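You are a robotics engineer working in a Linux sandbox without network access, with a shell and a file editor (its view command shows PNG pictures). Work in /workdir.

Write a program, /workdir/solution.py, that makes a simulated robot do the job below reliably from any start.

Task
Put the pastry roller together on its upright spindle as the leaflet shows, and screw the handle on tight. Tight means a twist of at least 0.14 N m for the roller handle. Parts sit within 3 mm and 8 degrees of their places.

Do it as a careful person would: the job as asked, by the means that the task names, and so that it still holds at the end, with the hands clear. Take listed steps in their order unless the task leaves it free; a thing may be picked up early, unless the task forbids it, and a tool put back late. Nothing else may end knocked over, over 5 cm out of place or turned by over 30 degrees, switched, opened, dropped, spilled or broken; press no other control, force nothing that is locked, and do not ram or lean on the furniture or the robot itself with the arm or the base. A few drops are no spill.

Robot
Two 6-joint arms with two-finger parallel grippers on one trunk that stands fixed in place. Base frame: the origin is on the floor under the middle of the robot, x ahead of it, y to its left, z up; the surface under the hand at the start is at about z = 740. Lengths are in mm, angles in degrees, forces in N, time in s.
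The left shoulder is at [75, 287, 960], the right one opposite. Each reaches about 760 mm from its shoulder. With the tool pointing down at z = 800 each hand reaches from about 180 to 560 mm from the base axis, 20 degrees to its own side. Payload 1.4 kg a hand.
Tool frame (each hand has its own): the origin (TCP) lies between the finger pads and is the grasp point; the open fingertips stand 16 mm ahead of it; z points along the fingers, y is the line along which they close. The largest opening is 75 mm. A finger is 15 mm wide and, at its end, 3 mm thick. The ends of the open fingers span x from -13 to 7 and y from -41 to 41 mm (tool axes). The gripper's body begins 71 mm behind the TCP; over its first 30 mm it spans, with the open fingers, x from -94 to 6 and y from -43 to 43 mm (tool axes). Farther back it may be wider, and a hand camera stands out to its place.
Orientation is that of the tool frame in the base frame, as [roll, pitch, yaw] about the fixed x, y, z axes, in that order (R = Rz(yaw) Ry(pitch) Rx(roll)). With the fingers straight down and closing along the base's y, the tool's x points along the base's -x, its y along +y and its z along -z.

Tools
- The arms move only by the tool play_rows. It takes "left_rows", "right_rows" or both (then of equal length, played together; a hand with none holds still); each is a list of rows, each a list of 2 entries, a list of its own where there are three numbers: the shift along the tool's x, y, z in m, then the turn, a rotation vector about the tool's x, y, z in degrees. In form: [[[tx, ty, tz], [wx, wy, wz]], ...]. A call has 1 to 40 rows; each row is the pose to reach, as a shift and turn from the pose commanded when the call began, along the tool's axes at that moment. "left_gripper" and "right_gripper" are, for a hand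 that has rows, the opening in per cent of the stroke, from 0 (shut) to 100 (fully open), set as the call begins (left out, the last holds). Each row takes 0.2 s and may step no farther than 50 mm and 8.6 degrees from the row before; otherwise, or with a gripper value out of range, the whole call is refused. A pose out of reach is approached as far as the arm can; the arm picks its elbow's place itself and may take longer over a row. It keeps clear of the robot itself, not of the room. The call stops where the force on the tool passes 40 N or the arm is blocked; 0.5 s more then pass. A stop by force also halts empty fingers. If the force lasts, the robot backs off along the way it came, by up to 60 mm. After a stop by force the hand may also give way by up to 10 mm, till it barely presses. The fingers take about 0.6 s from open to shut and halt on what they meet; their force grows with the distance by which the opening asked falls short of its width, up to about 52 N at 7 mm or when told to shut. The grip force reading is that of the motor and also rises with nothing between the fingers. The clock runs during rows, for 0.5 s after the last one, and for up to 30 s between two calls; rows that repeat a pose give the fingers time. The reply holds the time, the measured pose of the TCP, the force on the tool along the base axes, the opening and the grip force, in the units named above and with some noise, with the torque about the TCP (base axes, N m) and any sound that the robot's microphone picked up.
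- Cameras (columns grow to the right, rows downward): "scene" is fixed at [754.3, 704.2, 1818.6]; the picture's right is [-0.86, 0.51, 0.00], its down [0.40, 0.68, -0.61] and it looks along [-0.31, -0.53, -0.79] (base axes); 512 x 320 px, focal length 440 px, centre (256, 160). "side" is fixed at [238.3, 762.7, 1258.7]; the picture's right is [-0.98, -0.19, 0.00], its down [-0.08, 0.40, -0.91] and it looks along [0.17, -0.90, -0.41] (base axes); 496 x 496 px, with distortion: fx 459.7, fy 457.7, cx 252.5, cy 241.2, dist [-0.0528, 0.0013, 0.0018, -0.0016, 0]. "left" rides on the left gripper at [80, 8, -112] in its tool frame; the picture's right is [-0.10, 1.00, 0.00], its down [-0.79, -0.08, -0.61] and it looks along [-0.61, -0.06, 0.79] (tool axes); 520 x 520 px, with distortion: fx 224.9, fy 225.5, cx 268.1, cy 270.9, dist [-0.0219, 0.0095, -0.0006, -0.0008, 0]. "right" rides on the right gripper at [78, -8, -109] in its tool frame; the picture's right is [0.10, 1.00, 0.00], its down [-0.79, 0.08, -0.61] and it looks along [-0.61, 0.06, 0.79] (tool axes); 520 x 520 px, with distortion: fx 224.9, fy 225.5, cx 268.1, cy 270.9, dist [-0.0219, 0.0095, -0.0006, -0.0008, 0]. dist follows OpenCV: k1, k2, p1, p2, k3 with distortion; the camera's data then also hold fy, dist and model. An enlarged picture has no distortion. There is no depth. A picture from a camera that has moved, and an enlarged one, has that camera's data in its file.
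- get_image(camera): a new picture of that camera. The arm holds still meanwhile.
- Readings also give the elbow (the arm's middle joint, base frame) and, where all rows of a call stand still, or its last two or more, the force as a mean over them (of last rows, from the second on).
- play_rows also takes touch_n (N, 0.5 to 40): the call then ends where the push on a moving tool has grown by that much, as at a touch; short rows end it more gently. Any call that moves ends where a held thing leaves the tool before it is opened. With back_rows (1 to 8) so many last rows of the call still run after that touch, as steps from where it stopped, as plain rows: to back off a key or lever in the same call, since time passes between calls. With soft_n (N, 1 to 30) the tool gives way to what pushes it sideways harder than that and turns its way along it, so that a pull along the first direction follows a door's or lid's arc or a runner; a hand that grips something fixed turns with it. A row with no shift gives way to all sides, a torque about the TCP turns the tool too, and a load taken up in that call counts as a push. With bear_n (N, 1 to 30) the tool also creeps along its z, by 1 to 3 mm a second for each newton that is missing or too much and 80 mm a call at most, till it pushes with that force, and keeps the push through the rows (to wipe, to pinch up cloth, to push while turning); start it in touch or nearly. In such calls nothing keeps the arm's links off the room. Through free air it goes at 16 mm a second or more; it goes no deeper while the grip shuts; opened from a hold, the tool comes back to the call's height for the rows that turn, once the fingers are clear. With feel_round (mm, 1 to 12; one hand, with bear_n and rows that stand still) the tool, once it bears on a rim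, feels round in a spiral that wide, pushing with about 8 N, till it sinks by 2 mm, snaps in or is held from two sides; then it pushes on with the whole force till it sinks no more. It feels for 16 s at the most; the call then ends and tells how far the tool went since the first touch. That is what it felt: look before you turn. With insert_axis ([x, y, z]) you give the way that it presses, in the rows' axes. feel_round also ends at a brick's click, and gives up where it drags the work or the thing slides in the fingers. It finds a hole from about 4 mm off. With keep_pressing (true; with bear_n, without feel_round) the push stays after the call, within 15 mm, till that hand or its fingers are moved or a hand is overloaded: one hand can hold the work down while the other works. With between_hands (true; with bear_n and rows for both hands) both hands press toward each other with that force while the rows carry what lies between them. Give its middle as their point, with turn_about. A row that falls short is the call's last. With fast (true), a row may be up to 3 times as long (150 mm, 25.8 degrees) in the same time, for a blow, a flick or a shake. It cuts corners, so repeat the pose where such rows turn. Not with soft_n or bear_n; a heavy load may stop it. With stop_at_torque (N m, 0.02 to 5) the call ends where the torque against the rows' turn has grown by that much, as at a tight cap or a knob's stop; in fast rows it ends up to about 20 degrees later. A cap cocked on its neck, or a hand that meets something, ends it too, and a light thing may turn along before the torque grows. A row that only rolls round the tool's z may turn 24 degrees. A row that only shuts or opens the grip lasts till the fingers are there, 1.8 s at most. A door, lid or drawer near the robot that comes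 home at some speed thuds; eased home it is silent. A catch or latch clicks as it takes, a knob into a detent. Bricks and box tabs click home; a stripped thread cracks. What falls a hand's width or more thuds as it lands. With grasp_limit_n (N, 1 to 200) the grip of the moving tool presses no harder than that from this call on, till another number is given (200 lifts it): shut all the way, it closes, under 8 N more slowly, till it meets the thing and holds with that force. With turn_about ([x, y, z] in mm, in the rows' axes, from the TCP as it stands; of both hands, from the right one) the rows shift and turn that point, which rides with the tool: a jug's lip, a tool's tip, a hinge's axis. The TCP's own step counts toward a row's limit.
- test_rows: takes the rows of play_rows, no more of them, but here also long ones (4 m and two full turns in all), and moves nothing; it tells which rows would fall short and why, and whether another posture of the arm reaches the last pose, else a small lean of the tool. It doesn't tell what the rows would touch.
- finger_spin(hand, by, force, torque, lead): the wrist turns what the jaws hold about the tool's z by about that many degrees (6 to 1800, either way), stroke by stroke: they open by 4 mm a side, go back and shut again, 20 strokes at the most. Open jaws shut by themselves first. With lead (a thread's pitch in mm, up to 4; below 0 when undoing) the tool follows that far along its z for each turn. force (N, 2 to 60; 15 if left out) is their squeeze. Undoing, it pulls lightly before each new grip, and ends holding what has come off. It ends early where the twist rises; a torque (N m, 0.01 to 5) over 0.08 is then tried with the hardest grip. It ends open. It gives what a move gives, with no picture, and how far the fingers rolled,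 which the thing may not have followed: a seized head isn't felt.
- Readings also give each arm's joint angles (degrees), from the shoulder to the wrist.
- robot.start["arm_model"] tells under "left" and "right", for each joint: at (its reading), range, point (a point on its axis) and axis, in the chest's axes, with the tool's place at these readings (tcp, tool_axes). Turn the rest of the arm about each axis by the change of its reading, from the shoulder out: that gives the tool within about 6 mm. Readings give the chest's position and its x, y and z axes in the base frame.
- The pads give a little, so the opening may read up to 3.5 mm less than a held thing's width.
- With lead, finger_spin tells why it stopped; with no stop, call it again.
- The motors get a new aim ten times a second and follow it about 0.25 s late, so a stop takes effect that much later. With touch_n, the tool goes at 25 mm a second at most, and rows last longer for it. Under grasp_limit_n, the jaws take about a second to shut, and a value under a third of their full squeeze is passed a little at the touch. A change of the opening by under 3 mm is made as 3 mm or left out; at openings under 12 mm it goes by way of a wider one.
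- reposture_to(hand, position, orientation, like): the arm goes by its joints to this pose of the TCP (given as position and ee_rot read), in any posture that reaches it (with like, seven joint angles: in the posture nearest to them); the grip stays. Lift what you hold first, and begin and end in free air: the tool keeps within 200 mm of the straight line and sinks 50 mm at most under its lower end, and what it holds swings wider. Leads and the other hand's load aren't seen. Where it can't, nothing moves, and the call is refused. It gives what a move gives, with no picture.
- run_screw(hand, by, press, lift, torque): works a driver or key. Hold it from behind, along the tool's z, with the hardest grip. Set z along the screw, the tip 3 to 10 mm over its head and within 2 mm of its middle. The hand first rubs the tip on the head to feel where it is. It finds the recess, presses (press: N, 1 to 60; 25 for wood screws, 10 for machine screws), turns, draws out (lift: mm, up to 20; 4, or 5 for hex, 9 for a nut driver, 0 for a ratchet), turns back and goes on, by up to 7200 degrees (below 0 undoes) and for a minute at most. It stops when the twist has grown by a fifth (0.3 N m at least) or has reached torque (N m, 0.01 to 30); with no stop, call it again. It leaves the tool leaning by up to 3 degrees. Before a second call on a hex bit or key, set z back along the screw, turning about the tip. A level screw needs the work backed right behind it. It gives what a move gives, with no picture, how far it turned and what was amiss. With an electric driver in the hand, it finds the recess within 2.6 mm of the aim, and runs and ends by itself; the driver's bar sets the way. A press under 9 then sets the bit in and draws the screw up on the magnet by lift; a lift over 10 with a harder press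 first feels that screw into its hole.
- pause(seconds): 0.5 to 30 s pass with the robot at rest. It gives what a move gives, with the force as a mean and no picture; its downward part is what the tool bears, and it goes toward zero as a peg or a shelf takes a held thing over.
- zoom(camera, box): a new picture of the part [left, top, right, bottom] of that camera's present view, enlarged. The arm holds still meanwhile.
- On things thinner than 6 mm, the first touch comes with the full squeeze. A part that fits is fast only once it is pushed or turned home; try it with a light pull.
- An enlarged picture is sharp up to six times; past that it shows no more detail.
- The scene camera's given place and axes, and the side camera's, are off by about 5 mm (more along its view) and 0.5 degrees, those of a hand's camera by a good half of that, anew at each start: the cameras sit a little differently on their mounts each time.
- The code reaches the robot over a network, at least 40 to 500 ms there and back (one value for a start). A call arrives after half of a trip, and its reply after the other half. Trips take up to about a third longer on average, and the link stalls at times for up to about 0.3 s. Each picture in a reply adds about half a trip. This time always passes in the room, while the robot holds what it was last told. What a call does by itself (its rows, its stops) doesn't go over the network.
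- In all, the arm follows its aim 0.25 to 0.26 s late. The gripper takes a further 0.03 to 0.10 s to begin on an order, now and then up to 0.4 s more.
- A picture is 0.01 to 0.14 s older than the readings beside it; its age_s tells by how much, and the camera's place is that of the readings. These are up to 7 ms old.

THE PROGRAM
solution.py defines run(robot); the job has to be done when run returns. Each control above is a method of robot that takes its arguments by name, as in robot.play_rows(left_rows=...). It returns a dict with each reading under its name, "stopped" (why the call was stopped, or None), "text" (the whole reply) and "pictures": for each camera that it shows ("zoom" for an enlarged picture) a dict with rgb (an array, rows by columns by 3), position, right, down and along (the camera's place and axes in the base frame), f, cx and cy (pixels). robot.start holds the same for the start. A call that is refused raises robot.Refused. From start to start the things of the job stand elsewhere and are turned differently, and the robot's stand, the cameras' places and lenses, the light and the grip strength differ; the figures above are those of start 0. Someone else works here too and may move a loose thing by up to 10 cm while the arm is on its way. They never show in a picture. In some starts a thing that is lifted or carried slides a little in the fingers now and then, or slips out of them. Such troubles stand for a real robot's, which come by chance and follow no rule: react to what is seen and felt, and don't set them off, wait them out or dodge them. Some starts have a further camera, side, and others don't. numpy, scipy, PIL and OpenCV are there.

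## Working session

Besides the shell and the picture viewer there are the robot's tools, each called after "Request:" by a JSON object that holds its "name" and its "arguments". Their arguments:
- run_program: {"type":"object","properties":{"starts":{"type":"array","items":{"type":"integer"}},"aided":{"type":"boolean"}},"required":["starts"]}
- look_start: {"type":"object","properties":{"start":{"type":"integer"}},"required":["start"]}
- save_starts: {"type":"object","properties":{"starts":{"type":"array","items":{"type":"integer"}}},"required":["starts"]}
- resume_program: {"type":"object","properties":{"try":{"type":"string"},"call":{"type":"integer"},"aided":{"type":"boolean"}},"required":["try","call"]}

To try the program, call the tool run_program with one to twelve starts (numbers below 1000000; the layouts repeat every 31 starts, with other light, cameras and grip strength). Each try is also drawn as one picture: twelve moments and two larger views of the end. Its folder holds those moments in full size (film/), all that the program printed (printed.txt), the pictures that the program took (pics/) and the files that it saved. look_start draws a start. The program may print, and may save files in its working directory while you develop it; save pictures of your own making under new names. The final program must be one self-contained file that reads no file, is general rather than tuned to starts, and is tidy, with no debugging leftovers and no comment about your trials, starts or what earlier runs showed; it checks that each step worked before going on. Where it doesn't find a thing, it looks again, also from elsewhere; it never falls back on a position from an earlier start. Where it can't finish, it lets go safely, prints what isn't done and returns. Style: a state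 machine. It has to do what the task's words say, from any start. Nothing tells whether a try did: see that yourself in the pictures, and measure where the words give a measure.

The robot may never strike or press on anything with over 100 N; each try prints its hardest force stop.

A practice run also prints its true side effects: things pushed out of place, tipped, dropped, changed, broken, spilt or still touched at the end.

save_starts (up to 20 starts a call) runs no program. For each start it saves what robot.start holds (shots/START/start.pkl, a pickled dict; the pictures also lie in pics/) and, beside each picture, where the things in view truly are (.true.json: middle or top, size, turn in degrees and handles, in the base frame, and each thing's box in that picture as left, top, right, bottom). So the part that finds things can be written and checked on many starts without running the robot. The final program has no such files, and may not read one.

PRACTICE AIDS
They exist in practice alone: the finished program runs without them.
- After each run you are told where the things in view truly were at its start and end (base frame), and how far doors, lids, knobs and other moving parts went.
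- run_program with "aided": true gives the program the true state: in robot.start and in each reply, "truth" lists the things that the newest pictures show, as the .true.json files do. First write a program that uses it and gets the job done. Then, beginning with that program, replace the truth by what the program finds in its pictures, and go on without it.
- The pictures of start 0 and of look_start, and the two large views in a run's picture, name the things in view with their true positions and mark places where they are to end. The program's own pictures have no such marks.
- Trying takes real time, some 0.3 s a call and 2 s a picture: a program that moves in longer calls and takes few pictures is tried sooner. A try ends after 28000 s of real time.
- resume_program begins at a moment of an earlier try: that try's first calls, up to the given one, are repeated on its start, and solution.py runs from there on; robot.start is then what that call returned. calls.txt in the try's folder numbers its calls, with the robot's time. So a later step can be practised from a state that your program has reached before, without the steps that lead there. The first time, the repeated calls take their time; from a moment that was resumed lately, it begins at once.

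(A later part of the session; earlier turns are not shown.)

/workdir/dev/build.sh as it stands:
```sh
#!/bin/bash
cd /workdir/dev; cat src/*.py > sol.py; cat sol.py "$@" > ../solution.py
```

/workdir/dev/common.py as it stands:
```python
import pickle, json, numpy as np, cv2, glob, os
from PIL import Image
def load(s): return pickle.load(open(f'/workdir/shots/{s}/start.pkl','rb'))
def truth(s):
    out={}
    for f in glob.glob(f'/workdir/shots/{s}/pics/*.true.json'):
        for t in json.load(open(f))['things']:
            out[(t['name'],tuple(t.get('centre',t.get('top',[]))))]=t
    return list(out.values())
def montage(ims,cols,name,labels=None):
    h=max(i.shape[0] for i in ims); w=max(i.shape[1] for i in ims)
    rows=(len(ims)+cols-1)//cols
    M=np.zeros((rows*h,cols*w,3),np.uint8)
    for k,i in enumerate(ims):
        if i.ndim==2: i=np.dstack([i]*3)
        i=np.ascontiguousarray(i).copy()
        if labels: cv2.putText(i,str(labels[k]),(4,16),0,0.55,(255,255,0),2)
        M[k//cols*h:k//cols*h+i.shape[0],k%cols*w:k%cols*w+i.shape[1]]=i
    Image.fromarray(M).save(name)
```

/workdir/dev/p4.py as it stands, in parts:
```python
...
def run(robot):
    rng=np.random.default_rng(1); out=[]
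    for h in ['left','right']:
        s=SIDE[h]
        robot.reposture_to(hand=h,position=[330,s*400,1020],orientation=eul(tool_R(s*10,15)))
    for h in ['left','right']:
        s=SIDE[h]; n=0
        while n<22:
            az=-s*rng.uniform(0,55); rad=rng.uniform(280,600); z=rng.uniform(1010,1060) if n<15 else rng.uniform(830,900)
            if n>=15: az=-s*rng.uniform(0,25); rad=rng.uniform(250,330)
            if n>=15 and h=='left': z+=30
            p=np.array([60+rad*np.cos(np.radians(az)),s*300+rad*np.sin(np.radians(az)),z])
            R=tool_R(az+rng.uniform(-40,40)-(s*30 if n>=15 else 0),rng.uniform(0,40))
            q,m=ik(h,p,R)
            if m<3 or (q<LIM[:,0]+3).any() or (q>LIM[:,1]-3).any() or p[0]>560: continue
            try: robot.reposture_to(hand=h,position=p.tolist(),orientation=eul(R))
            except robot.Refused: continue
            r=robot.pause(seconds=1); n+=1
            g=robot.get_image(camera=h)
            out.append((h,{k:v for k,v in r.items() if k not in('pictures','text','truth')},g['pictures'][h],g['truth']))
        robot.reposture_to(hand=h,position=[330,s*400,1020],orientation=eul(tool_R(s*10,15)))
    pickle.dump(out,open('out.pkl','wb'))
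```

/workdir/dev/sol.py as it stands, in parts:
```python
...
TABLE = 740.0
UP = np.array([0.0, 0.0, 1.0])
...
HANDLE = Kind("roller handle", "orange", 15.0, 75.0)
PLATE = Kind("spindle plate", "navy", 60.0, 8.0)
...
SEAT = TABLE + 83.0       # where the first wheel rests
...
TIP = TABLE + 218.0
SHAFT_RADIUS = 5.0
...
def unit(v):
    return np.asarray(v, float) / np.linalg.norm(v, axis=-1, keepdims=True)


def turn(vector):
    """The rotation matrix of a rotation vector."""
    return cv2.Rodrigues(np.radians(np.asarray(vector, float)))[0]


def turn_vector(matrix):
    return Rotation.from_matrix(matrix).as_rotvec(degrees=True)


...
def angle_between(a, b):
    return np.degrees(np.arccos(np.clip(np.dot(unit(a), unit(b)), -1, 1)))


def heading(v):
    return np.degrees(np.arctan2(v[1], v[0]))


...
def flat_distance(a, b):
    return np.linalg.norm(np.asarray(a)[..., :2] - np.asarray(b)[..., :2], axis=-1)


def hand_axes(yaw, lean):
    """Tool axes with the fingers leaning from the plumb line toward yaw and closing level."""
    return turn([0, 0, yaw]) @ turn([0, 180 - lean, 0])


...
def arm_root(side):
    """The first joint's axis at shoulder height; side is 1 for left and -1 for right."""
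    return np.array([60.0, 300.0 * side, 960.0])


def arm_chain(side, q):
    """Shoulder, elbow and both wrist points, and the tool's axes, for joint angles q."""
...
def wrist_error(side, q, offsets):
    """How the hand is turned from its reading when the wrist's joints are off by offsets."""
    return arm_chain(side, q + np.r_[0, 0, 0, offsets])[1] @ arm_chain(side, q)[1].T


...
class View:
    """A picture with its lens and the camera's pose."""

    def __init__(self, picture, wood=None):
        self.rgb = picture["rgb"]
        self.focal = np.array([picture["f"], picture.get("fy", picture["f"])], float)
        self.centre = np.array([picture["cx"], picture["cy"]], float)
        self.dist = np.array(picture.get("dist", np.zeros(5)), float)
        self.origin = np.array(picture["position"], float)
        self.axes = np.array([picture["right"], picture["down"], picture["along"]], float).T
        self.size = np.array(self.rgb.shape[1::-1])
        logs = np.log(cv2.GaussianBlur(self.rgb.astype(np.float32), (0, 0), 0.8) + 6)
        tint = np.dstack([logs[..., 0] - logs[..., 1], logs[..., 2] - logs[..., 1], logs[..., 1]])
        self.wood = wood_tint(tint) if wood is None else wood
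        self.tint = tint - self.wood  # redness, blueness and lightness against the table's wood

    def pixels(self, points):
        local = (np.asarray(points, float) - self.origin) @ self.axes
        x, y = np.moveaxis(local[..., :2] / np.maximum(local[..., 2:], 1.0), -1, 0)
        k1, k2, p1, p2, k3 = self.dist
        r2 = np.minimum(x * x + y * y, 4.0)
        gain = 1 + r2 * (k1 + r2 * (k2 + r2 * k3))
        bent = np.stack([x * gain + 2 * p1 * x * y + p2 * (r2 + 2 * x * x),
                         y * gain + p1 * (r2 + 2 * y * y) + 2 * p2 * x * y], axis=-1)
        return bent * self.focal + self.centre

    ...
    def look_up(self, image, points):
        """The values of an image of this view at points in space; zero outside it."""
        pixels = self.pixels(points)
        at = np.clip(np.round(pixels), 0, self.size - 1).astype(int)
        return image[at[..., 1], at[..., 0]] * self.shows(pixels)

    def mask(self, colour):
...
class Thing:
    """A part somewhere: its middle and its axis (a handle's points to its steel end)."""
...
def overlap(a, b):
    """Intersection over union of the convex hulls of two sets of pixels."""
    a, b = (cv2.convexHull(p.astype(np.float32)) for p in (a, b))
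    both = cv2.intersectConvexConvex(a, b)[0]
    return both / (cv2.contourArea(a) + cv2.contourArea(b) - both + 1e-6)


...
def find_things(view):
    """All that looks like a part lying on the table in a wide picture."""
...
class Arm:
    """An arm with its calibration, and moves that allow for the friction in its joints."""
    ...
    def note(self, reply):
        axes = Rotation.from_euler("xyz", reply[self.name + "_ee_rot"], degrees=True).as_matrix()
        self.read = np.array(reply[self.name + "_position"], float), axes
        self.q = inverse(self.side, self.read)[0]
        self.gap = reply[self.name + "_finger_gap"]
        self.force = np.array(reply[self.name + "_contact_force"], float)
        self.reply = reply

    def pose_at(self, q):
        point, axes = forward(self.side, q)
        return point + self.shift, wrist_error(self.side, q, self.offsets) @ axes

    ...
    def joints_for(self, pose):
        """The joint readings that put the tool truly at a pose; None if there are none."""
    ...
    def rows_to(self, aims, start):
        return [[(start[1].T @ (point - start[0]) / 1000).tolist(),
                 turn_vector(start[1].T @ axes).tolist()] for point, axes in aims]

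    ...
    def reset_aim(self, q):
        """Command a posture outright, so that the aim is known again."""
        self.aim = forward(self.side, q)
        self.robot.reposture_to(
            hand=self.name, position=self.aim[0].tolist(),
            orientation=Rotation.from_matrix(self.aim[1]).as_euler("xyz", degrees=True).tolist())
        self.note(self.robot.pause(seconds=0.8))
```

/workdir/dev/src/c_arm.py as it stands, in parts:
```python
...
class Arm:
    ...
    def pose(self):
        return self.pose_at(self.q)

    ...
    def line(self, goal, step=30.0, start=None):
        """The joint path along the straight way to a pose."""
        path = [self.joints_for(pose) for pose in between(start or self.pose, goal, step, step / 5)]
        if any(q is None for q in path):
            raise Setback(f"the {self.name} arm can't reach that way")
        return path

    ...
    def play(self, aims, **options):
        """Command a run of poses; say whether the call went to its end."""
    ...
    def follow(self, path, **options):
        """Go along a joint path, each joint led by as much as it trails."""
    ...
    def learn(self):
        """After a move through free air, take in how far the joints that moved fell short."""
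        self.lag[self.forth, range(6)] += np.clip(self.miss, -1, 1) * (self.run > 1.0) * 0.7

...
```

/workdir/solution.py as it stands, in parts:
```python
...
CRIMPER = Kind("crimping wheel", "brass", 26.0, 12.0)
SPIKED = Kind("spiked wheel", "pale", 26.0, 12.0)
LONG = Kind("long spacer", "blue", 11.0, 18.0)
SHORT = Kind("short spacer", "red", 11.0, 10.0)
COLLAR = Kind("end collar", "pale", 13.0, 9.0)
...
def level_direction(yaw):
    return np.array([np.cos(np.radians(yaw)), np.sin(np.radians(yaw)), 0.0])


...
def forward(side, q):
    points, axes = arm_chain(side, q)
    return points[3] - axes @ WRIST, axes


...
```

```bash
cd /workdir/runs; cat 011_start0/log.txt; head -24 011_start5/log.txt
```

```text
470 down 3 first [-0.41 -0.15 -9.56  1.51] mean [ 0.18  0.68 -0.52  0.43] sd [0.68 0.95 0.75 0.05]
470 down 8 first [-0.76  1.11 -0.89  0.54] mean [-0.07  0.68 -0.06  0.45] sd [1.07 0.57 1.23 0.09]
470 back 3 first [0.57 2.51 0.33 0.42] mean [ 0.03 -0.08 -0.03  0.26] sd [0.83 0.96 0.74 0.1 ]
470 back 1.2 first [-0.67  0.18 -0.49  0.14] mean [0.15 0.12 0.19 0.27] sd [0.7  0.98 0.93 0.16]
470 plain 2 first [-0.83  0.64 -1.54  0.3 ] mean [ 0.1  -0.61 -1.93  0.31] sd [0.66 1.03 2.42 0.07]
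[[-0.38 -2.26 -1.1  -1.53 -0.78 -0.76]
 [ 0.22  1.47  1.15  1.09  1.15  0.78]]
570 down 3 first [-1.44 -0.61 -2.52  0.66] mean [ 0.1  -0.69  0.02  0.16] sd [0.49 0.21 0.99 0.1 ]
570 down 8 first [-1.42 -0.33 -0.2   0.19] mean [-0.03 -1.39 -0.28  0.3 ] sd [0.65 0.75 1.66 0.02]
570 back 3 first [-0.06 -1.58  4.68  0.51] mean [0.52 0.03 0.01 0.21] sd [0.99 0.6  1.41 0.1 ]
570 back 1.2 first [1.12 0.32 3.72 0.74] mean [-0.   -0.09  0.11  0.27] sd [0.48 0.82 0.96 0.13]
570 plain 2 first [0.3  0.67 0.6  0.21] mean [-0.59  0.4  -0.7   0.3 ] sd [1.68 1.18 0.58 0.19]
[[-0.26 -2.06 -0.94 -0.99 -0.89 -0.76]
 [ 0.22  1.54  0.38  1.16  1.15  0.81]]
300 down 3 first [ 1.44  0.08 -0.75  0.28] mean [ 0.02  0.17 -0.27  0.17] sd [0.82 0.48 0.6  0.04]
300 down 8 first [-0.19  1.24 -1.16  0.36] mean [-0.36  0.14  0.03  0.24] sd [0.58 0.24 0.59 0.1 ]
300 back 3 first [-1.97  0.8  -1.44  0.36] mean [-0.04 -0.23 -0.24  0.24] sd [0.73 0.34 0.49 0.08]
300 back 1.2 first [-0.46  0.21  0.17  0.27] mean [ 0.4  -0.14  0.02  0.21] sd [1.06 0.44 0.32 0.09]
300 plain 2 first [ 2.07 -0.98  1.31  0.66] mean [ 1.01 -0.5  -0.41  0.44] sd [0.94 0.93 1.14 0.16]
[[-0.28 -1.36 -0.88 -1.54 -0.96 -0.71]
 [ 0.22  0.89  0.88  0.83  1.15  1.01]]
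time_s: 327.4
left_position: [298.1, 331.4, 1020.4]
left_ee_rot: [179.5, 13.7, -179.5]
left_contact_force: [2.8, -0.5, 2.8]
left_mean force: [2.98, -0.15, 2.42]
left_ft_torque: [0.0, 0.11, 0.06]
left_finger_gap: 75.0
left_grip_force: 0.1
left_joint angles: [-7.0, -9.3, 0.0, 103.1, 72.5, 89.0, -6.4]
left_elbow: [37.1, 297.1, 1221.1]
right_position: [359.8, -273.6, 829.4]
right_ee_rot: [179.9, 20.2, -175.2]
right_contact_force: [-4.6, -0.4, 0.0]
right_mean force: [-3.28, -0.11, 0.09]
right_ft_torque: [-0.07, -0.07, 0.05]
right_finger_gap: 75.0
right_grip_force: 0.0
right_joint angles: [5.0, 8.2, 0.0, 132.4, 19.2, 90.0, 0.2]
right_elbow: [117.1, -294.9, 1220.9]
right joints allow a turn about the tool's z of: [120.0, -120.0]
chest position: [0.0, 0.0, 959.9]
chest axes: [[1.0, 0.0, 0.0], [0.0, 1.0, 0.0], [0.0, 0.0, 1.0]]
470 down 3 first [ 0.8  -0.38 -7.66  1.14] mean [ 0.21  0.41 -0.18  0.28] sd [0.53 1.35 0.59 0.07]
470 down 8 first [-2.08  1.84  1.41  0.41] mean [0.16 0.74 0.1  0.34] sd [0.81 0.23 1.26 0.08]
470 back 3 first [-0.92 -0.21  0.23  0.31] mean [ 0.13 -0.02 -0.03  0.29] sd [0.38 0.29 0.99 0.09]
470 back 1.2 first [-0.24  0.64  0.81  0.1 ] mean [-0.08 -0.17 -0.01  0.32] sd [0.64 0.49 0.82 0.07]
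470 plain 2 first [0.66 0.06 1.06 0.3 ] mean [ 0.19  0.03 -0.21  0.4 ] sd [0.72 0.57 1.63 0.13]
[[-0.36 -2.1  -1.09 -1.29 -1.23 -0.67]
 [ 0.32  1.28  1.12  0.93  1.15  0.69]]
570 down 3 first [ 2.79 -0.05 -0.82  0.45] mean [0.15 0.19 0.08 0.27] sd [0.31 0.36 0.42 0.06]
570 down 8 first [-0.14  0.51  0.7   0.28] mean [ 0.13  0.19 -0.06  0.15] sd [0.67 0.6  0.49 0.06]
570 back 3 first [-1.99  0.2  -1.12  0.34] mean [ 0.18 -0.05  0.11  0.24] sd [0.68 0.45 0.71 0.14]
570 back 1.2 first [-0.19  0.82  0.12  0.28] mean [-0.02  0.3   0.09  0.16] sd [0.6  0.42 0.71 0.06]
570 plain 2 first [-0.12 -0.46 -0.8   0.14] mean [-1.15 -0.05 -2.26  0.5 ] sd [1.05 0.74 0.68 0.15]
[[-0.45 -2.33 -0.92 -1.26 -1.25 -0.67]
 [ 0.32  1.41  1.25  1.04  1.15  0.67]]
300 down 3 first [-1.49  0.93 -1.95  0.61] mean [-0.3   0.38 -0.07  0.27] sd [0.65 0.48 0.18 0.11]
300 down 8 first [-0.81  1.1  -0.96  0.3 ] mean [-0.25 -0.01  0.01  0.32] sd [1.19 0.56 0.72 0.16]
300 back 3 first [-2.43  0.14 -0.74  0.36] mean [ 0.07  0.06 -0.2   0.23] sd [0.22 0.3  0.34 0.09]
300 back 1.2 first [ 1.46 -0.86  0.77  0.31] mean [-0.32 -0.11  0.04  0.14] sd [0.32 0.47 0.36 0.01]
300 plain 2 first [ 1.12 -0.39  0.51  0.19] mean [1.01 0.04 0.41 0.27] sd [0.62 1.04 0.71 0.09]
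[[-0.43 -1.64 -1.39 -0.83 -1.15 -0.86]
 [ 0.32  0.98  0.69  1.17  1.15  0.75]]
time_s: 329.7
left_position: [298.5, 331.4, 1020.6]
left_ee_rot: [179.5, 13.8, -179.0]
```

```bash
cd /workdir/dev; python - <<'EOF'
s=open('src/b_view.py').read()
s=s.replace('''    def __init__(self, picture, wood=None):
        self.rgb = picture["rgb"]''','''    def __init__(self, picture, arm=None, wood=None):
        self.rgb = picture["rgb"]''')
s=s.replace('''        self.size = np.array(self.rgb.shape[1::-1])
''','''        self.size = np.array(self.rgb.shape[1::-1])
        self.given, self.arm = (self.origin, self.axes), arm
        if arm:
            self.q, self.read = arm.q, arm.read
            self.correct(arm.offsets, arm.shift)
''')
s=s.replace('''    def pixels(self, points):''','''    def correct(self, twist, shift):
        """Mend the given pose by the wrist's errors, or by a fixed camera's own turn."""
        origin, axes = self.given
        if self.arm:
            error = wrist_error(self.arm.side, self.q, twist)
            origin = self.read[0] + error @ (origin - self.read[0] + self.read[1] @ self.arm.mount)
        else:
            error = turn(twist)
        self.origin, self.axes = origin + shift, error @ axes

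    def pixels(self, points):''')
open('src/b_view.py','w').write(s)
EOF
cat > src/d_survey.py <<'EOF'
# ---------------------------------------------------------------------------- the survey


class Sighting:
    """A thing seen in one view, kept as a ray so that it follows the view's corrections."""

    def __init__(self, view, thing):
        self.view, self.kind, self.axis, self.z = view, thing.kind, thing.axis, thing.point[2]
        self.ray = unit((thing.point - view.origin) @ view.axes)

    @property
    def point(self):
        ray = self.view.axes @ self.ray
        return self.view.origin + ray * (self.z - self.view.origin[2]) / min(ray[2], -0.05)

    def miss(self, point):
        """How far from this sighting a point would show, in pixels."""
        return (unit((point - self.view.origin) @ self.view.axes) - self.ray) * self.view.focal[0]


def sightings_in(views):
    return [Sighting(view, thing) for view in views for thing in find_things(view)]


def rough_wrist(arm, sightings):
    """The wrist errors, on a coarse grid, at which most sightings of a kind fall together."""
    grid = np.array(list(product(np.arange(-6, 6.1, 1.5), repeat=3)))
    seen = [s for s in sightings if s.view.arm in (arm, None)]
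    places = np.zeros((len(grid), len(seen), 2), np.float32)
    for k, s in enumerate(seen):
        places[:, k] = s.point[:2]
        if s.view.arm:
            axes = [turn_vector(wrist_error(arm.side, s.view.q, one)) for one in np.eye(3)]
            turns = Rotation.from_rotvec((grid - arm.offsets) @ axes, degrees=True)
            origins = s.view.read[0] + turns.apply(s.view.origin - s.view.read[0])
            rays = turns.apply(s.view.axes @ s.ray)
            places[:, k] = (origins + rays * (s.z - origins[:, 2:]) / np.minimum(rays[:, 2:], -0.05))[:, :2]
    score = -0.01 * (grid ** 2).sum(axis=1)
    for (i, a), (j, b) in combinations(enumerate(seen), 2):
        if a.kind is b.kind and a.view is not b.view:
            score += np.exp(-0.5 * (flat_distance(places[:, i], places[:, j]) / 16) ** 2)
    return grid[np.argmax(score)]


def gather(sightings, within):
    """Groups of sightings of one thing each, the best supported first."""
    points = np.array([s.point for s in sightings]).reshape(-1, 3)
    kinds = np.array([s.kind.name for s in sightings])
    apart = np.where(kinds[:, None] == kinds, flat_distance(points[:, None], points), np.inf)
    left, groups = np.ones(len(sightings), bool), []
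    while left.any():
        seed = np.argmax((np.exp(-2 * (apart / within) ** 2) * left).sum(axis=1) * left)
        members = left & (apart[seed] < within)
        groups.append([s for s, member in zip(sightings, members) if member])
        left &= ~members
    return groups


def place_of(group):
    return np.median([s.point for s in group], axis=0)


def adjust(arms, views, groups):
    """Calibrate the arms and the fixed cameras so that all views agree on where things are."""
    groups = [group for group in groups if len(group) > 1]
    owners = arms + [view for view in views if not view.arm]
    spread = np.concatenate([[4.0] * 3 + [7.0] * 3 if owner in arms else [0.5] * 3 + [6.0] * 3
                             for owner in owners])
    places = np.array([place_of(group) for group in groups]).reshape(-1, 3)

    def misses(x):
        errors = x[:len(spread)].reshape(-1, 2, 3)
        for view in views:
            view.correct(*errors[owners.index(view.arm or view)])
        places[:, :2] = x[len(spread):].reshape(-1, 2)
        seen = [s.miss(place) * (0.4 if s.kind in (PLATE, HANDLE) else 1.0)
                for place, group in zip(places, groups) for s in group]
        return np.r_[0.7 * x[:len(spread)] / spread, np.ravel(seen)]

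    start = np.zeros((len(owners), 2, 3))
    start[:len(arms)] = [(arm.offsets, arm.shift) for arm in arms]
    best = least_squares(misses, np.r_[start.ravel(), places[:, :2].ravel()], loss="soft_l1",
                         x_scale="jac", ftol=1e-3).x
    misses(best)
    for arm, (offsets, shift) in zip(arms, best[:len(spread)].reshape(-1, 2, 3)):
        arm.offsets, arm.shift = offsets, shift


def calibrate(arms, views):
    sightings = sightings_in(views)
    for arm in arms:
        arm.offsets = rough_wrist(arm, sightings)
        for view in views:
            if view.arm is arm:
                view.correct(arm.offsets, arm.shift)
    for within in (35.0, 15.0):
        adjust(arms, views, gather(sightings_in(views), within))


def before_spindle(view, point, spindle):
    """Whether a point shows where the spindle and its stack may stand in a view."""
    shaft = spindle + np.outer(np.linspace(10, TIP - TABLE, 30), UP) - view.origin
    return np.min(np.linalg.norm(np.cross(shaft, unit(point - view.origin)), axis=1)) < 24


def thing_of(group):
    kind, axes = group[0].kind, np.array([s.axis for s in group])
    if kind is PLATE:
        axes = axes * np.sign(axes @ axes[0])[:, None]
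    return Thing(kind, place_of(group), unit(axes.sum(axis=0) + 1e-6 * axes[0]))


def take_stock(views, plate=None):
    """The spindle's plate and all loose things in the views, the best supported first."""
    sightings = sightings_in(views)
    plates = gather([s for s in sightings if s.kind is PLATE], 25.0)
    if plate is None and plates:
        plate = thing_of(plates[0])
    if plate is None:
        return None, []
    loose = [s for s in sightings if s.kind is not PLATE
             and flat_distance(s.point, plate.point) < 480
             and not before_spindle(s.view, s.point, plate.point)]
    things = []
    for thing in map(thing_of, gather(loose, 18.0)):
        if all(room_between(thing, other) > -5 for other in things + [plate]):
            things.append(thing)
    return plate, things


def distance_to(thing, points):
    """The signed distance of points from a thing that lies on the table."""
    away = np.asarray(points, float) - thing.point
    height = abs(away[..., 2]) - (14.0 if thing.kind is HANDLE else thing.kind.height / 2)
    if thing.kind in (PLATE, HANDLE):
        length, width = (60.0, 40.0) if thing.kind is PLATE else (37.5, 15.0)
        sides = [abs(away @ thing.axis) - length, abs(away @ np.cross(UP, thing.axis)) - width]
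    else:
        sides = [np.linalg.norm(away[..., :2], axis=-1) - thing.kind.radius]
    sides = np.array(sides + [height])
    return np.linalg.norm(np.maximum(sides, 0), axis=0) + np.minimum(sides.max(axis=0), 0)


def room_between(a, b):
    """The gap between two things on the table; below zero they would overlap."""
    ends = np.outer([-23, 0, 23], a.axis) if a.kind is HANDLE else np.zeros((1, 3))
    gap = distance_to(b, (a.point + ends) * [1, 1, 0] + b.point[2] * UP)
    return gap.min() - a.kind.radius
EOF
cat > t8.py <<'EOF'
from common import *
from sol import *
import time,types
np.set_printoptions(precision=1,suppress=True,linewidth=200)
for s in [5,9,11]:
  D=pickle.load(open(f'../runs/009_start{s}/out.pkl','rb')); st=load(s); T=truth(s)
  for sub in [(0,4),(4,8),(8,12)]:
    t0=time.time()
    rob=types.SimpleNamespace(start=st); arms=[Arm(rob,'left'),Arm(rob,'right')]
    views=[View(st['pictures']['scene'])]; rest=[]
    for k,(h,r,pic,tr) in enumerate(D):
        a=arms[h=='right']; a.note(r); v=View(pic,a)
        (views if sub[0]<=k%22<sub[1] else rest).append(v)
    calibrate(arms,views); plate,things=take_stock(views)
    e=[]
    for t in things:
        c=[np.array(u['centre']) for u in T if u['name']==t.kind.name]; d=min(c,key=lambda p:flat_distance(p,t.point)); e.append((t.point-d)[:2])
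    e=np.array(e); sp=[u for u in T if 'spindle' in u['name']][0]
    R=[[],[]]
    for v in rest:
        v.correct(v.arm.offsets,v.arm.shift)
        if v.read[0][2]>950: continue
        for g in sightings_in([v]):
            m=[t for t in things if t.kind is g.kind and flat_distance(t.point,g.point)<30]
            if m: R[v.arm.side<0].append(np.linalg.norm(g.miss(m[0].point)))
    print(s,len(things),'bias',np.median(e,0),'max',abs(e-np.median(e,0)).max().round(1),'plate',(plate.point-sp['centre'])[:2],[(a.offsets,a.shift) for a in arms],'lowpx',[np.median(r).round(1) for r in R],round(time.time()-t0,1))
EOF
./build.sh; python t8.py | sed 's/array//g'
```

```text
5 11 bias [-3.4 -6.5] max 6.6 plate [-2.5 -7.9] [(([4.8, 0. , 3.7]), ([5.5, 6.5, 0.3])), (([-0.8, -2.9,  0.8]), ([ -6.1, -10.6,  -3.3]))] lowpx [np.float64(4.4), np.float64(1.5)] 2.6
5 11 bias [-2.2 -9.9] max 5.1 plate [-2.  -8.4] [(([4.3, 0.1, 3.5]), ([ 1.4,  4.8, -2.8])), (([-0.2, -1.9,  0.9]), ([-7.4, -8.4,  4.8]))] lowpx [np.float64(3.1), np.float64(1.3)] 2.4
5 12 bias [-4.  -3.6] max 235.9 plate [-3.7 -3.7] [(([5.2, 1.2, 3.6]), ([1.7, 5.2, 0.7])), (([ 0.9, -3.4,  0.7]), ([ 0. , -8.2,  5.1]))] lowpx [np.float64(3.7), np.float64(2.3)] 2.2
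9 11 bias [-5.1 -2.6] max 4.7 plate [-4.8 -1. ] [(([-0.9, -6.9, -2. ]), ([ 3. , 10.3, -2.4])), (([3.3, 1.6, 5. ]), ([-2. , -8.3, -8.6]))] lowpx [np.float64(2.7), np.float64(3.5)] 2.4
9 11 bias [-2.9 -5.5] max 5.6 plate [-3.5 -2.7] [(([-1.7, -6.1, -1.9]), ([ 2. ,  3.1, -7.4])), (([4.9, 3.9, 5.1]), ([-0.7, -1.2,  4.8]))] lowpx [np.float64(2.2), np.float64(3.3)] 2.4
9 11 bias [-2.5 -4.2] max 5.1 plate [-3.3 -1.8] [(([-2.1, -5.8, -1.5]), ([-1.1,  4.3, -6.2])), (([4.6, 2.4, 4.6]), ([ 4. , -7.7,  2.5]))] lowpx [np.float64(2.4), np.float64(2.8)] 2.6
11 11 bias [ -1.9 -11.3] max 4.8 plate [ -2.3 -14.3] [(([ 6.2, -2.9, -2.1]), ([10.4,  8.9, -1. ])), (([ 1.8, -0.4,  2.3]), ([ -6.5, -22.3,  -7.1]))] lowpx [np.float64(4.8), np.float64(2.3)] 2.8
11 11 bias [  3.9 -14.4] max 7.4 plate [  3.  -14.6] [(([ 5.5, -2.4, -2.2]), ([ 7.7,  2.4, -5. ])), (([2.4, 1.5, 2.6]), ([ -9.2, -18.5,   8.2]))] lowpx [np.float64(3.1), np.float64(2.8)] 2.4
11 12 bias [-13.9   3.1] max 24.7 plate [-15.    5.2] [(([ 8.3, -0.8, -2.1]), ([ 2.3,  8.3, -0.6])), (([ 4.3, -2.2,  1.8]), ([ 3.5, -8.5, -6.1]))] lowpx [np.float64(4.2), np.float64(6.9)] 2.7
```

```bash
cd /workdir/dev; cat > p7.py <<'EOF'
import pickle
np.set_printoptions(precision=2,suppress=True,linewidth=200)
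def run(robot):
    f=open('log.txt','w')
    arms=[Arm(robot,h) for h in('left','right')]
    for a in arms: a.reset_aim(a.joints_for((np.array([300,a.side*330,1020.]),hand_axes(0,15))))
    a=arms[1]; out=[]
    for y in(-450,-330,-200,-50,60):
      for lean in(10,25,40):
        for dy in (0,-35,35):
          if dy and lean!=25: continue
          lo,hi=130,420
          for k in range(6):
            x=(lo+hi)/2; P=np.array([x,y,750.]); R=hand_axes(heading(P-arm_root(-1))+dy,lean)
            ok=a.joints_for((P,R)) is not None; why='ik'
            if ok:
                t=robot.test_rows(right_rows=a.rows_to([(P+[0,0,200],R),(P,R)],a.aim))['text']; ok='every row is in reach' in t; why=t
                out.append((P,R,ok,t))
            if ok: hi=x
            elif why=='ik' and np.linalg.norm((P-arm_root(-1))[:2])>400: hi=x
            else: lo=x; w=why
          print(y,lean,dy,round(hi),w[:150].replace('\n',' '),file=f)
    pickle.dump(out,open('out.pkl','wb'))
EOF
./build.sh p7.py
```

```text
(no output)
```

Request:
{"name": "run_program", "arguments": {"starts": [0], "aided": true}}

```text
start 0: the program ran to its end; ended at 32 s after 152 calls; force stops 0; side effects: none; picture: runs/012_start0/film.png
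truly, at the start (base frame, mm): crimping wheel middle [302.0, -81.0, 746.0], turned -143.0 degrees; long spacer middle [345.0, 32.0, 749.0], turned 100.0 degrees; spiked wheel middle [570.0, -32.0, 746.0], turned -45.0 degrees; short spacer middle [312.0, -226.0, 745.0], turned -35.0 degrees; spiked wheel middle [523.0, 67.0, 746.0], turned -76.0 degrees; short spacer middle [478.0, -103.0, 745.0], turned -49.0 degrees; spiked wheel middle [303.0, 110.0, 746.0], turned -160.0 degrees; long spacer middle [565.0, -103.0, 749.0], turned 113.0 degrees; crimping wheel middle [441.0, 155.0, 746.0], turned -119.0 degrees; end collar middle [327.0, -286.0, 744.0], turned 49.0 degrees; roller handle middle [395.0, -223.0, 754.0], turned -113.0 degrees; roller spindle middle [434.0, -31.0, 853.0], turned -94.0 degrees; long card divider middle [417.0, 302.0, 766.0], turned -4.0 degrees; short card divider middle [420.0, 338.0, 766.0], turned -4.0 degrees; divider stand middle [421.0, 356.0, 750.0], turned -94.0 degrees; short card divider middle [422.0, 374.0, 766.0], turned -4.0 degrees
truly, at the end (base frame, mm): crimping wheel middle [302.0, -81.0, 746.0], turned -143.0 degrees; long spacer middle [345.0, 32.0, 749.0], turned 100.0 degrees; spiked wheel middle [570.0, -32.0, 746.0], turned -45.0 degrees; short spacer middle [312.0, -226.0, 745.0], turned -35.0 degrees; spiked wheel middle [523.0, 67.0, 746.0], turned -76.0 degrees; short spacer middle [478.0, -103.0, 745.0], turned -49.0 degrees; spiked wheel middle [303.0, 110.0, 746.0], turned -160.0 degrees; long spacer middle [565.0, -103.0, 749.0], turned 113.0 degrees; crimping wheel middle [441.0, 155.0, 746.0], turned -119.0 degrees; end collar middle [327.0, -286.0, 744.0], turned 49.0 degrees; roller handle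 middle [395.0, -223.0, 754.0], turned -113.0 degrees; short card divider middle [420.0, 338.0, 766.0], turned -4.0 degrees; long card divider middle [417.0, 302.0, 766.0], turned -4.0 degrees; short card divider middle [422.0, 374.0, 766.0], turned -4.0 degrees; short card divider middle [425.0, 410.0, 766.0], turned -4.0 degrees; divider stand middle [421.0, 356.0, 750.0], turned -94.0 degrees
```

```bash
cd /workdir/runs; cut -c1-130 012_start0/log.txt; cd ../dev; cat > t9.py <<'EOF'
from common import *
from sol import *
O=pickle.load(open('../runs/012_start0/out.pkl','rb'))
from collections import Counter
import re
print(Counter(re.sub(r'[\d.-]+','#',o[3])[:260] for o in O).most_common(5))
EOF
python t9.py
```

```text
-450 10 0 275 right hand would fall short: row 2 (row 2: the arm would meet the robot's body; short by 6.0 mm and 0.0 degrees; no 
-450 25 0 298 right hand would fall short: row 2 (row 2: the arm would meet the robot's body; short by 40.0 mm and 0.0 degrees; no
-450 25 -35 234 right hand would fall short: row 2 (row 2: the arm would meet the robot's body; short by 49.0 mm and 0.0 degrees; 
-450 25 35 239 right hand would fall short: row 2 (row 2: the arm would meet the robot's body; short by 23.0 mm and 0.0 degrees; n
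-450 40 0 311 right hand would fall short: row 2 (row 2: the arm would meet the robot's body; short by 78.0 mm and 0.0 degrees; an
-330 10 0 289 right hand would fall short: row 2 (row 2: the arm would meet the robot's body; short by 7.0 mm and 0.0 degrees; no 
-330 25 0 311 right hand would fall short: row 2 (row 2: the arm would meet the robot's body; short by 42.0 mm and 0.0 degrees; no
-330 25 -35 284 right hand would fall short: row 2 (row 2: the arm would meet the robot's body; short by 40.0 mm and 0.0 degrees; 
-330 25 35 293 right hand would fall short: row 2 (row 2: the arm would meet the robot's body; short by 45.0 mm and 0.0 degrees; n
-330 40 0 325 right hand would fall short: row 2 (row 2: the arm would meet the robot's body; short by 81.0 mm and 0.0 degrees; an
-200 10 0 280 right hand would fall short: row 2 (row 2: the arm would meet the robot's body; short by 6.0 mm and 0.0 degrees; ano
-200 25 0 302 right hand would fall short: row 2 (row 2: the arm would meet the robot's body; short by 6.0 mm and 0.0 degrees; ano
-200 25 -35 311 right hand would fall short: row 2 (row 2: the arm would meet the robot's body; short by 31.0 mm and 0.0 degrees; 
-200 25 35 234 right hand would fall short: row 2 (row 2: the arm would meet the robot's body; short by 66.0 mm and 0.0 degrees; n
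-200 40 0 311 right hand would fall short: row 2 (row 2: the arm would meet the robot's body; short by 84.0 mm and 0.0 degrees; no
-50 10 0 234 right hand would fall short: row 2 (row 2: the arm would meet the robot's body; short by 9.0 mm and 0.0 degrees; no c
-50 25 0 252 right hand would fall short: row 2 (row 2: the arm would meet the robot's body; short by 42.0 mm and 0.0 degrees; no 
-50 25 -35 307 right hand would fall short: row 2 (row 2: the arm would meet the robot's body; short by 44.0 mm and 0.0 degrees; n
-50 25 35 230 right hand would fall short: row 2 (row 2: the arm would meet the robot's body; short by 58.0 mm and 0.0 degrees; no
-50 40 0 266 right hand would fall short: row 2 (row 2: the arm would meet the robot's body; short by 80.0 mm and 0.0 degrees; no 
60 10 0 230 right hand would fall short: row 2 (row 2: the arm would meet the robot's body; short by 58.0 mm and 0.0 degrees; no c
60 25 0 234 right hand would fall short: row 2 (row 2: the arm would meet the robot's body; short by 64.0 mm and 0.0 degrees; no c
60 25 -35 302 right hand would fall short: row 2 (row 2: the arm would meet the robot's body; short by 26.0 mm and 0.0 degrees; no
60 25 35 239 right hand would fall short: row 2 (row 2: the arm would meet the robot's body; short by 21.0 mm and 0.0 degrees; no 
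60 40 0 243 right hand would fall short: row 2 (row 2: the arm would meet the robot's body; short by 65.0 mm and 0.0 degrees; no c
[('every row is in reach', 72), ("right hand would fall short: row # (row #: the arm would meet the robot's body; short by # mm and # degrees; no clear posture reaches the last pose from here; it does with the tool turned by [#, #, #] degrees about the base axes)", 67), ("right hand would fall short: row # (row #: the arm would meet the robot's body; short by # mm and # degrees; no clear posture reaches the last pose from here)", 5), ("right hand would fall short: row # (row #: the arm would meet the robot's body; short by # mm and # degrees; another posture of the arm reaches the last pose)", 4)]
```

```bash
cd /workdir/dev; cat > src/e_room.py <<'EOF'
# ---------------------------------------------------------------------------- room to move

FINGERTIP = np.array([7.0, 0.0, 16.0])  # midway between the fingers' lowest corners, tool axes
FINGER = ((16, -5, 3), (8, -12, 4.5), (-2, -22, 6.5), (-12, -30, 9), (-25, -42, 14),
          (-39, -54, 20), (-52, -82, 25))  # sections: z, farthest x, thickness
PLATFORM = np.array([166.0, 0.0, 848.0])  # the front top edge of the robot's own platform


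def hand_balls(side, gap):
    """Balls (x, y, z, radius) in the tool frame that cover the hand."""
    balls = [(x, way * (gap / 2 + out), z, 0 if z > -20 else 4)
             for z, far, thickness in FINGER for x in np.linspace(7, far, 3 + (far < -50) * 2)
             for way in (1, -1) for out in (0, thickness)]
    balls += [(x, y, -75, 16) for x in np.linspace(-82, -7, 5) for y in np.linspace(-32, 32, 4)]
    balls += [(-44, 0, z, 34) for z in range(-100, -201, -25)]
    return np.array(balls + [(10, 0, -122, 12), (35, 0, -122, 12), (60, 0, -122, 12),
                             (86, 7 * side, -121, 20)])


def arm_balls(arm, q, gap, load=None):
    """Balls in the base frame that cover an arm, its hand and the balls of its load."""
    point, axes = arm.pose_at(q)
    balls = hand_balls(arm.side, gap)
    if load is not None:
        balls = np.r_[balls, load]
    balls[:, :3] = point + balls[:, :3] @ axes.T
    joints = arm_chain(arm.side, q)[0]
    links = np.r_[np.linspace(joints[0], joints[1], 4), np.linspace(joints[1], joints[2], 8),
                  np.linspace(joints[2], joints[3], 3)]
    return np.r_[balls, np.c_[links, np.full(len(links), 46.0)]]


class Bench:
    """What stands on the table, and how much room it leaves."""
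    CELL, CORNER, CELLS = 4.0, np.array([100.0, -700.0]), (200, 350)
    CLUTTER_HEIGHT = 45.0

    def __init__(self):
        self.plate, self.things, self.stack = None, [], []
        self.bare = np.zeros(self.CELLS, bool)
        self.clutter = np.zeros(self.CELLS)
        cells = np.moveaxis(np.indices(self.CELLS), 0, -1) * self.CELL + self.CORNER
        self.grid = np.dstack([cells, np.full(self.CELLS, TABLE)])

    @property
    def top(self):
        """The height of the stack's top on the spindle."""
        return SEAT + sum(kind.height for kind in self.stack)

    def on_spindle(self, z):
        return np.r_[self.plate.point[:2], z]

    def chart(self, views):
        """Mark as clutter whatever is neither bare table nor a known thing."""
        for view in views:
            self.bare |= view.look_up(view.mask("wood"), self.grid)
        for thing in self.things + [self.plate]:
            self.bare |= distance_to(thing, self.grid) < 22
        clutter = ndimage.binary_opening(~self.bare, np.ones((3, 3)))
        self.clutter = ndimage.distance_transform_edt(~clutter) * self.CELL

    def from_clutter(self, points):
        cells = np.clip(np.round((points[..., :2] - self.CORNER) / self.CELL), 0,
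                        np.array(self.CELLS) - 1).astype(int)
        return self.clutter[cells[..., 0], cells[..., 1]]

    def room(self, balls, but=None):
        """The least gap from balls to the spindle, the clutter and all things but one."""
        points, radii = balls[:, :3], balls[:, 3]
        gaps = [np.maximum(self.from_clutter(points), points[:, 2] - TABLE - self.CLUTTER_HEIGHT)]
        gaps += [distance_to(thing, points) for thing in self.things + [self.plate] if thing is not but]
        aside = flat_distance(points, self.plate.point)
        posts = [(27.0, self.top), (SHAFT_RADIUS, TIP)]
        gaps += [np.hypot(np.maximum(aside - radius, 0), np.maximum(points[:, 2] - z, 0))
                 for radius, z in posts]
        return (np.min(gaps, axis=0) - radii).min()


def off_platform(balls):
    """The least gap from balls to the robot's platform, which the arm refuses to touch."""
    beyond = np.maximum(balls[:, [0, 2]] - PLATFORM[[0, 2]], 0)
    return (np.linalg.norm(beyond, axis=1) - balls[:, 3]).min()


def joint_path(stops, step=3.0):
    path = []
    for a, b in zip(stops, stops[1:]):
        count = int(np.ceil(np.max(abs(b - a) * [1, 1, 1, 0.7, 0.6, 0.5]) / step + 1e-6))
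        path += [a + (b - a) * (k + 1) / count for k in range(count)]
    return path
EOF
cat > t9.py <<'EOF'
from common import *
from sol import *
import types,sol
O=pickle.load(open('../runs/012_start0/out.pkl','rb'))
a=Arm(types.SimpleNamespace(start=load(0)),'right')
B=[arm_balls(a,a.joints_for((o[0],o[1])),75) for o in O]; ok=np.array([o[2] for o in O])
for X in(158,162,166,170):
  for Z in (840,848,856):
    sol.PLATFORM[:]=X,0,Z
    g=np.array([off_platform(b) for b in B])>0
    print(X,Z,'wrongly ok',(g&~ok).sum(),'wrongly no',(~g&ok).sum(),end=' | ')
  print()
sol.PLATFORM[:]=166,0,848
for o,b in zip(O,B):
    if off_platform(b)>0 and not o[2]: print(o[0],round(heading(o[1][:,2])),round(angle_between(o[1][:,2],-UP)),round(off_platform(b),1),o[3][70:130])
EOF
./build.sh; python t9.py
```

```text
158 840 wrongly ok 14 wrongly no 2 | 158 848 wrongly ok 12 wrongly no 2 | 158 856 wrongly ok 12 wrongly no 2 | 
162 840 wrongly ok 5 wrongly no 9 | 162 848 wrongly ok 1 wrongly no 10 | 162 856 wrongly ok 1 wrongly no 10 | 
166 840 wrongly ok 2 wrongly no 26 | 166 848 wrongly ok 0 wrongly no 29 | 166 856 wrongly ok 0 wrongly no 29 | 
170 840 wrongly ok 0 wrongly no 34 | 170 848 wrongly ok 0 wrongly no 37 | 170 856 wrongly ok 0 wrongly no 37 | 
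```

```bash
cd /workdir/dev; sed -i 's/PLATFORM = np.array(\[166.0, 0.0, 848.0\])/PLATFORM = np.array([162.0, 0.0, 848.0])/' src/e_room.py
python - <<'EOF'
s=open('src/c_arm.py').read()
s+='''
    def look(self):
        """A wide picture from the hand's camera."""
        view = View(self.robot.get_image(camera=self.name)["pictures"][self.name], self, self.wood)
        self.lens, self.wood = view, view.wood
        return view

    def zoom(self, points, margin):
        """An enlarged picture of the part of the hand's view that shows some points."""
        lens, (point, axes) = self.lens, self.read
        lens.given = (point + axes @ lens.read[1].T @ (lens.given[0] - lens.read[0]),
                      axes @ lens.read[1].T @ lens.given[1])
        lens.q, lens.read = self.q, self.read
        lens.correct(self.offsets, self.shift)
        pixels = lens.pixels(points)
        half = min(max(np.ptp(pixels, axis=0).max() / 2 + margin, 44.0), 255.0)
        middle = np.clip((pixels.min(axis=0) + pixels.max(axis=0)) / 2, half, lens.size - half)
        reply = self.robot.zoom(camera=self.name, box=np.r_[middle - half, middle + half].tolist())
        return View(reply["pictures"]["zoom"], self, self.wood)

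    def grip(self, gap, **options):
        """Set the fingers to an opening, with the arm at rest."""
        self.play([self.aim] * 5, **{self.name + "_gripper": float(np.clip(gap / 0.75, 0, 100))},
                  **options)
'''
open('src/c_arm.py','w').write(s)
EOF
cat > p8.py <<'EOF'
import pickle
np.set_printoptions(precision=1,suppress=True,linewidth=200)
LOG=open('log.txt','w'); KEEP=[]
def log(*a): print(*a,file=LOG,flush=True)
def keep(tag,v,**k):
    a=v.arm; KEEP.append(dict(tag=tag,rgb=v.rgb,focal=v.focal,centre=v.centre,dist=v.dist,given=v.given,origin=v.origin,axes=v.axes,wood=v.wood,name=a and a.name,pose=a and a.pose,read=a and a.read,gap=a and a.gap,**k))
class Spy:
    def __init__(s,r): s.r=r; s.start=r.start; s.truth=[]; s.Refused=r.Refused
    def __getattr__(s,n):
        def f(**k):
            o=getattr(s.r,n)(**k)
            if n in('get_image','zoom'): s.truth=o.get('truth',[])
            if o.get('stopped'): log('STOP',n,o['stopped'])
            return o
        return f
SURVEY=[((300,160,1025),-10,0),((420,210,1025),-45,20),((440,60,1025),-15,28),((370,90,1025),-75,15),((280,230,900),-30,8)]
def tr(robot,name,near):
    c=[np.array(t['centre'],float) for t in robot.truth if t['name']==name]
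    return min(c,key=lambda p:np.linalg.norm(p-near)) if c else np.full(3,np.nan)
def go(a,q): a.follow(joint_path([a.q,q])); a.learn()
def exact(a,pose,tol=0.7,tries=5):
    q=a.joints_for(pose); d=np.array([1.5,-1.5,2,-2,2,-2.])
    for k in range(tries):
        a.follow([a.q+(q+d-a.q)*t for t in(.5,1)]+[q+d*(1-(i+1)/5) for i in range(5)]); a.learn()
        e=a.pose[0]-pose[0]
        if np.linalg.norm(e[:2])<tol and abs(e[2])<1.5: break
    return e
def survey(robot):
    arms=[Arm(robot,h) for h in('left','right')]
    park=lambda a:a.joints_for((np.array([300,a.side*330,1020.]),hand_axes(0,15)))
    for a in arms: a.reset_aim(park(a))
    views=[View(robot.get_image(camera='scene')['pictures']['scene'])]; keep('scene',views[0],truth=robot.truth)
    for a in arms:
        for p,yaw,lean in SURVEY:
            go(a,a.joints_for((np.array(p)*[1,a.side,1.],hand_axes(yaw*a.side,lean)))); views.append(a.look()); keep('survey',views[-1],truth=robot.truth)
        keep('fingers',a.zoom(a.pose[0]+np.array([[7,-41,16],[7,41,16]])@a.pose[1].T,12))
        go(a,park(a))
    calibrate(arms,views); b=Bench(); b.plate,b.things=take_stock(views); b.chart(views)
    log([(a.offsets,a.shift) for a in arms],len(b.things),b.plate.point)
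    cv2.imwrite('clutter.png',np.clip(b.clutter*6,0,255).astype('u1')[::-1,::-1])
    return arms,b,park
def run(robot):
    robot=Spy(robot)
    try: main(robot)
    finally: pickle.dump(KEEP,open('keep.pkl','wb'))
def main(robot):
    arms,b,park=survey(robot)
    for n,kind in enumerate([CRIMPER,LONG,SPIKED,SHORT,COLLAR]):
        c=[(flat_distance(t.point,arm_root(a.side))+b.room(np.array([[*t.point,0]]),t)*-0.2,t,a) for t in b.things if t.kind is kind and t.point[0]>310 for a in arms]
        if not c: continue
        _,t,a=min(c,key=lambda x:x[0]); lean=32
        R=hand_axes(heading(t.point-arm_root(a.side)),lean); f=level_direction(heading(t.point-arm_root(a.side)))
        G=t.point*[1,1,0]+TABLE*UP-2*f-R@FINGERTIP
        if a.joints_for((G,R)) is None: log('skip',kind.name); continue
        gap=min(75,2*kind.radius+24); a.grip(gap)
        go(a,a.joints_for((G+140*UP-40*f,R))); go(a,a.joints_for((G+45*UP,R)))
        v=a.look(); keep('hover',v,kind=kind.name,truth=robot.truth)
        s=min((x for x in find_things(v) if x.kind is kind),key=lambda x:flat_distance(x.point,t.point))
        log(kind.name,a.name,'hover moved',s.point-t.point); G=G+(s.point-t.point)
        keep('hoverzoom',a.zoom([s.point],kind.radius*1.8),kind=kind.name)
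        a.follow(a.line((G+25*UP,R),8)); a.follow(a.line((G-7*UP,R),4)); log(' touch',a.pose[0]-G,a.force)
        keep('touch',a.zoom([s.point],kind.radius*2.3),kind=kind.name)
        a.grip(0); log(' gap',a.gap,a.pose[0]-G,a.reply[a.name+'_grip_force'])
        local=(s.point+(a.pose[0]-G)*UP-a.pose[0])@a.pose[1]
        keep('closed',a.zoom([s.point],kind.radius*2.3),kind=kind.name)
        a.follow(a.line((G+40*UP,R),8)); b.things.remove(t)
        yaw=heading(b.plate.point-arm_root(a.side)); R=hand_axes(yaw,lean); f=level_direction(yaw)
        at=lambda P:(P+kind.height/2*UP-R@local,R)
        go(a,a.joints_for((a.pose[0]*[1,1,0]+1000*UP-60*unit((a.pose[0]-arm_root(a.side))*[1,1,0]),a.pose[1])) if a.joints_for((a.pose[0]*[1,1,0]+1000*UP-60*unit((a.pose[0]-arm_root(a.side))*[1,1,0]),a.pose[1])) is not None else park(a))
        S=b.on_spindle(TIP+25); go(a,a.joints_for(at(S)))
        for k in range(2):
            v=a.zoom([a.pose[0]+a.pose[1]@local,b.on_spindle(TIP-25)],kind.radius*2)
            ring=tr(robot,kind.name,S); sp=tr(robot,'roller spindle',S); keep('above',v,kind=kind.name,truth=robot.truth,local=local)
            log(' ring-tip',ring-sp-[0,0,105+kind.height/2],'gap',a.gap)
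            now=a.pose[0]+a.pose[1]@local-kind.height/2*UP
            S=now-(ring-sp-[0,0,105+kind.height/2])+20*UP; log('  exact',exact(a,at(S)))
        off=[0,1.5,2.5,0,3.5][n]*f
        if off.any(): log('  off exact',exact(a,at(S+off)))
        a.follow(a.line(at(S+off-34*UP),2)); e=a.pose[0]-at(S)[0]; log(' down',e@[f,np.cross(UP,f),UP]@np.eye(3) if 0 else np.array([f,np.cross(UP,f),UP])@e,a.force)
        v=a.zoom([a.pose[0]+a.pose[1]@local],kind.radius*2.5); keep('down',v,kind=kind.name); log(' ring-tip',tr(robot,kind.name,S)-tr(robot,'roller spindle',S)-[0,0,105+kind.height/2])
        if e[2]>-27:
            old=a.aim; a.play([a.aim]*4,bear_n=8,feel_round=5,insert_axis=(a.aim[1].T@-UP).tolist()); log(a.reply['text'][-500:].replace('\n',' '))
            e=a.pose[0]-at(S)[0]; log(' felt',np.array([f,np.cross(UP,f),UP])@e,a.force,a.gap); a.aim=forward(a.side,a.q+a.lag[a.forth,range(6)])
        here=a.pose[0]+a.pose[1]@local-kind.height/2*UP
        low=max(b.top+5,TIP-70); a.follow(a.line(at(here*[1,1,0]+(low+S[2]-20-TIP)*UP),5)); log(' low',a.pose[0]-at(S)[0],a.force)
        a.grip(gap); log(a.reply.get('sound'),[l for l in a.reply['text'].split('\n') if 'ound' in l or 'heard' in l])
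        a.follow(a.line((a.pose[0]-70*f+10*UP,R),10)); v=a.look(); keep('after',v); log(' rests',tr(robot,kind.name,b.on_spindle(b.top)),tr(robot,'roller spindle',S))
        b.stack.append(kind); a.follow(a.line((a.pose[0]*[1,1,0]+1000*UP,R),30)); a.reset_aim(a.q); go(a,park(a))
EOF
./build.sh p8.py; python -c "import ast;ast.parse(open('../solution.py').read())"
```

```text
(no output)
```

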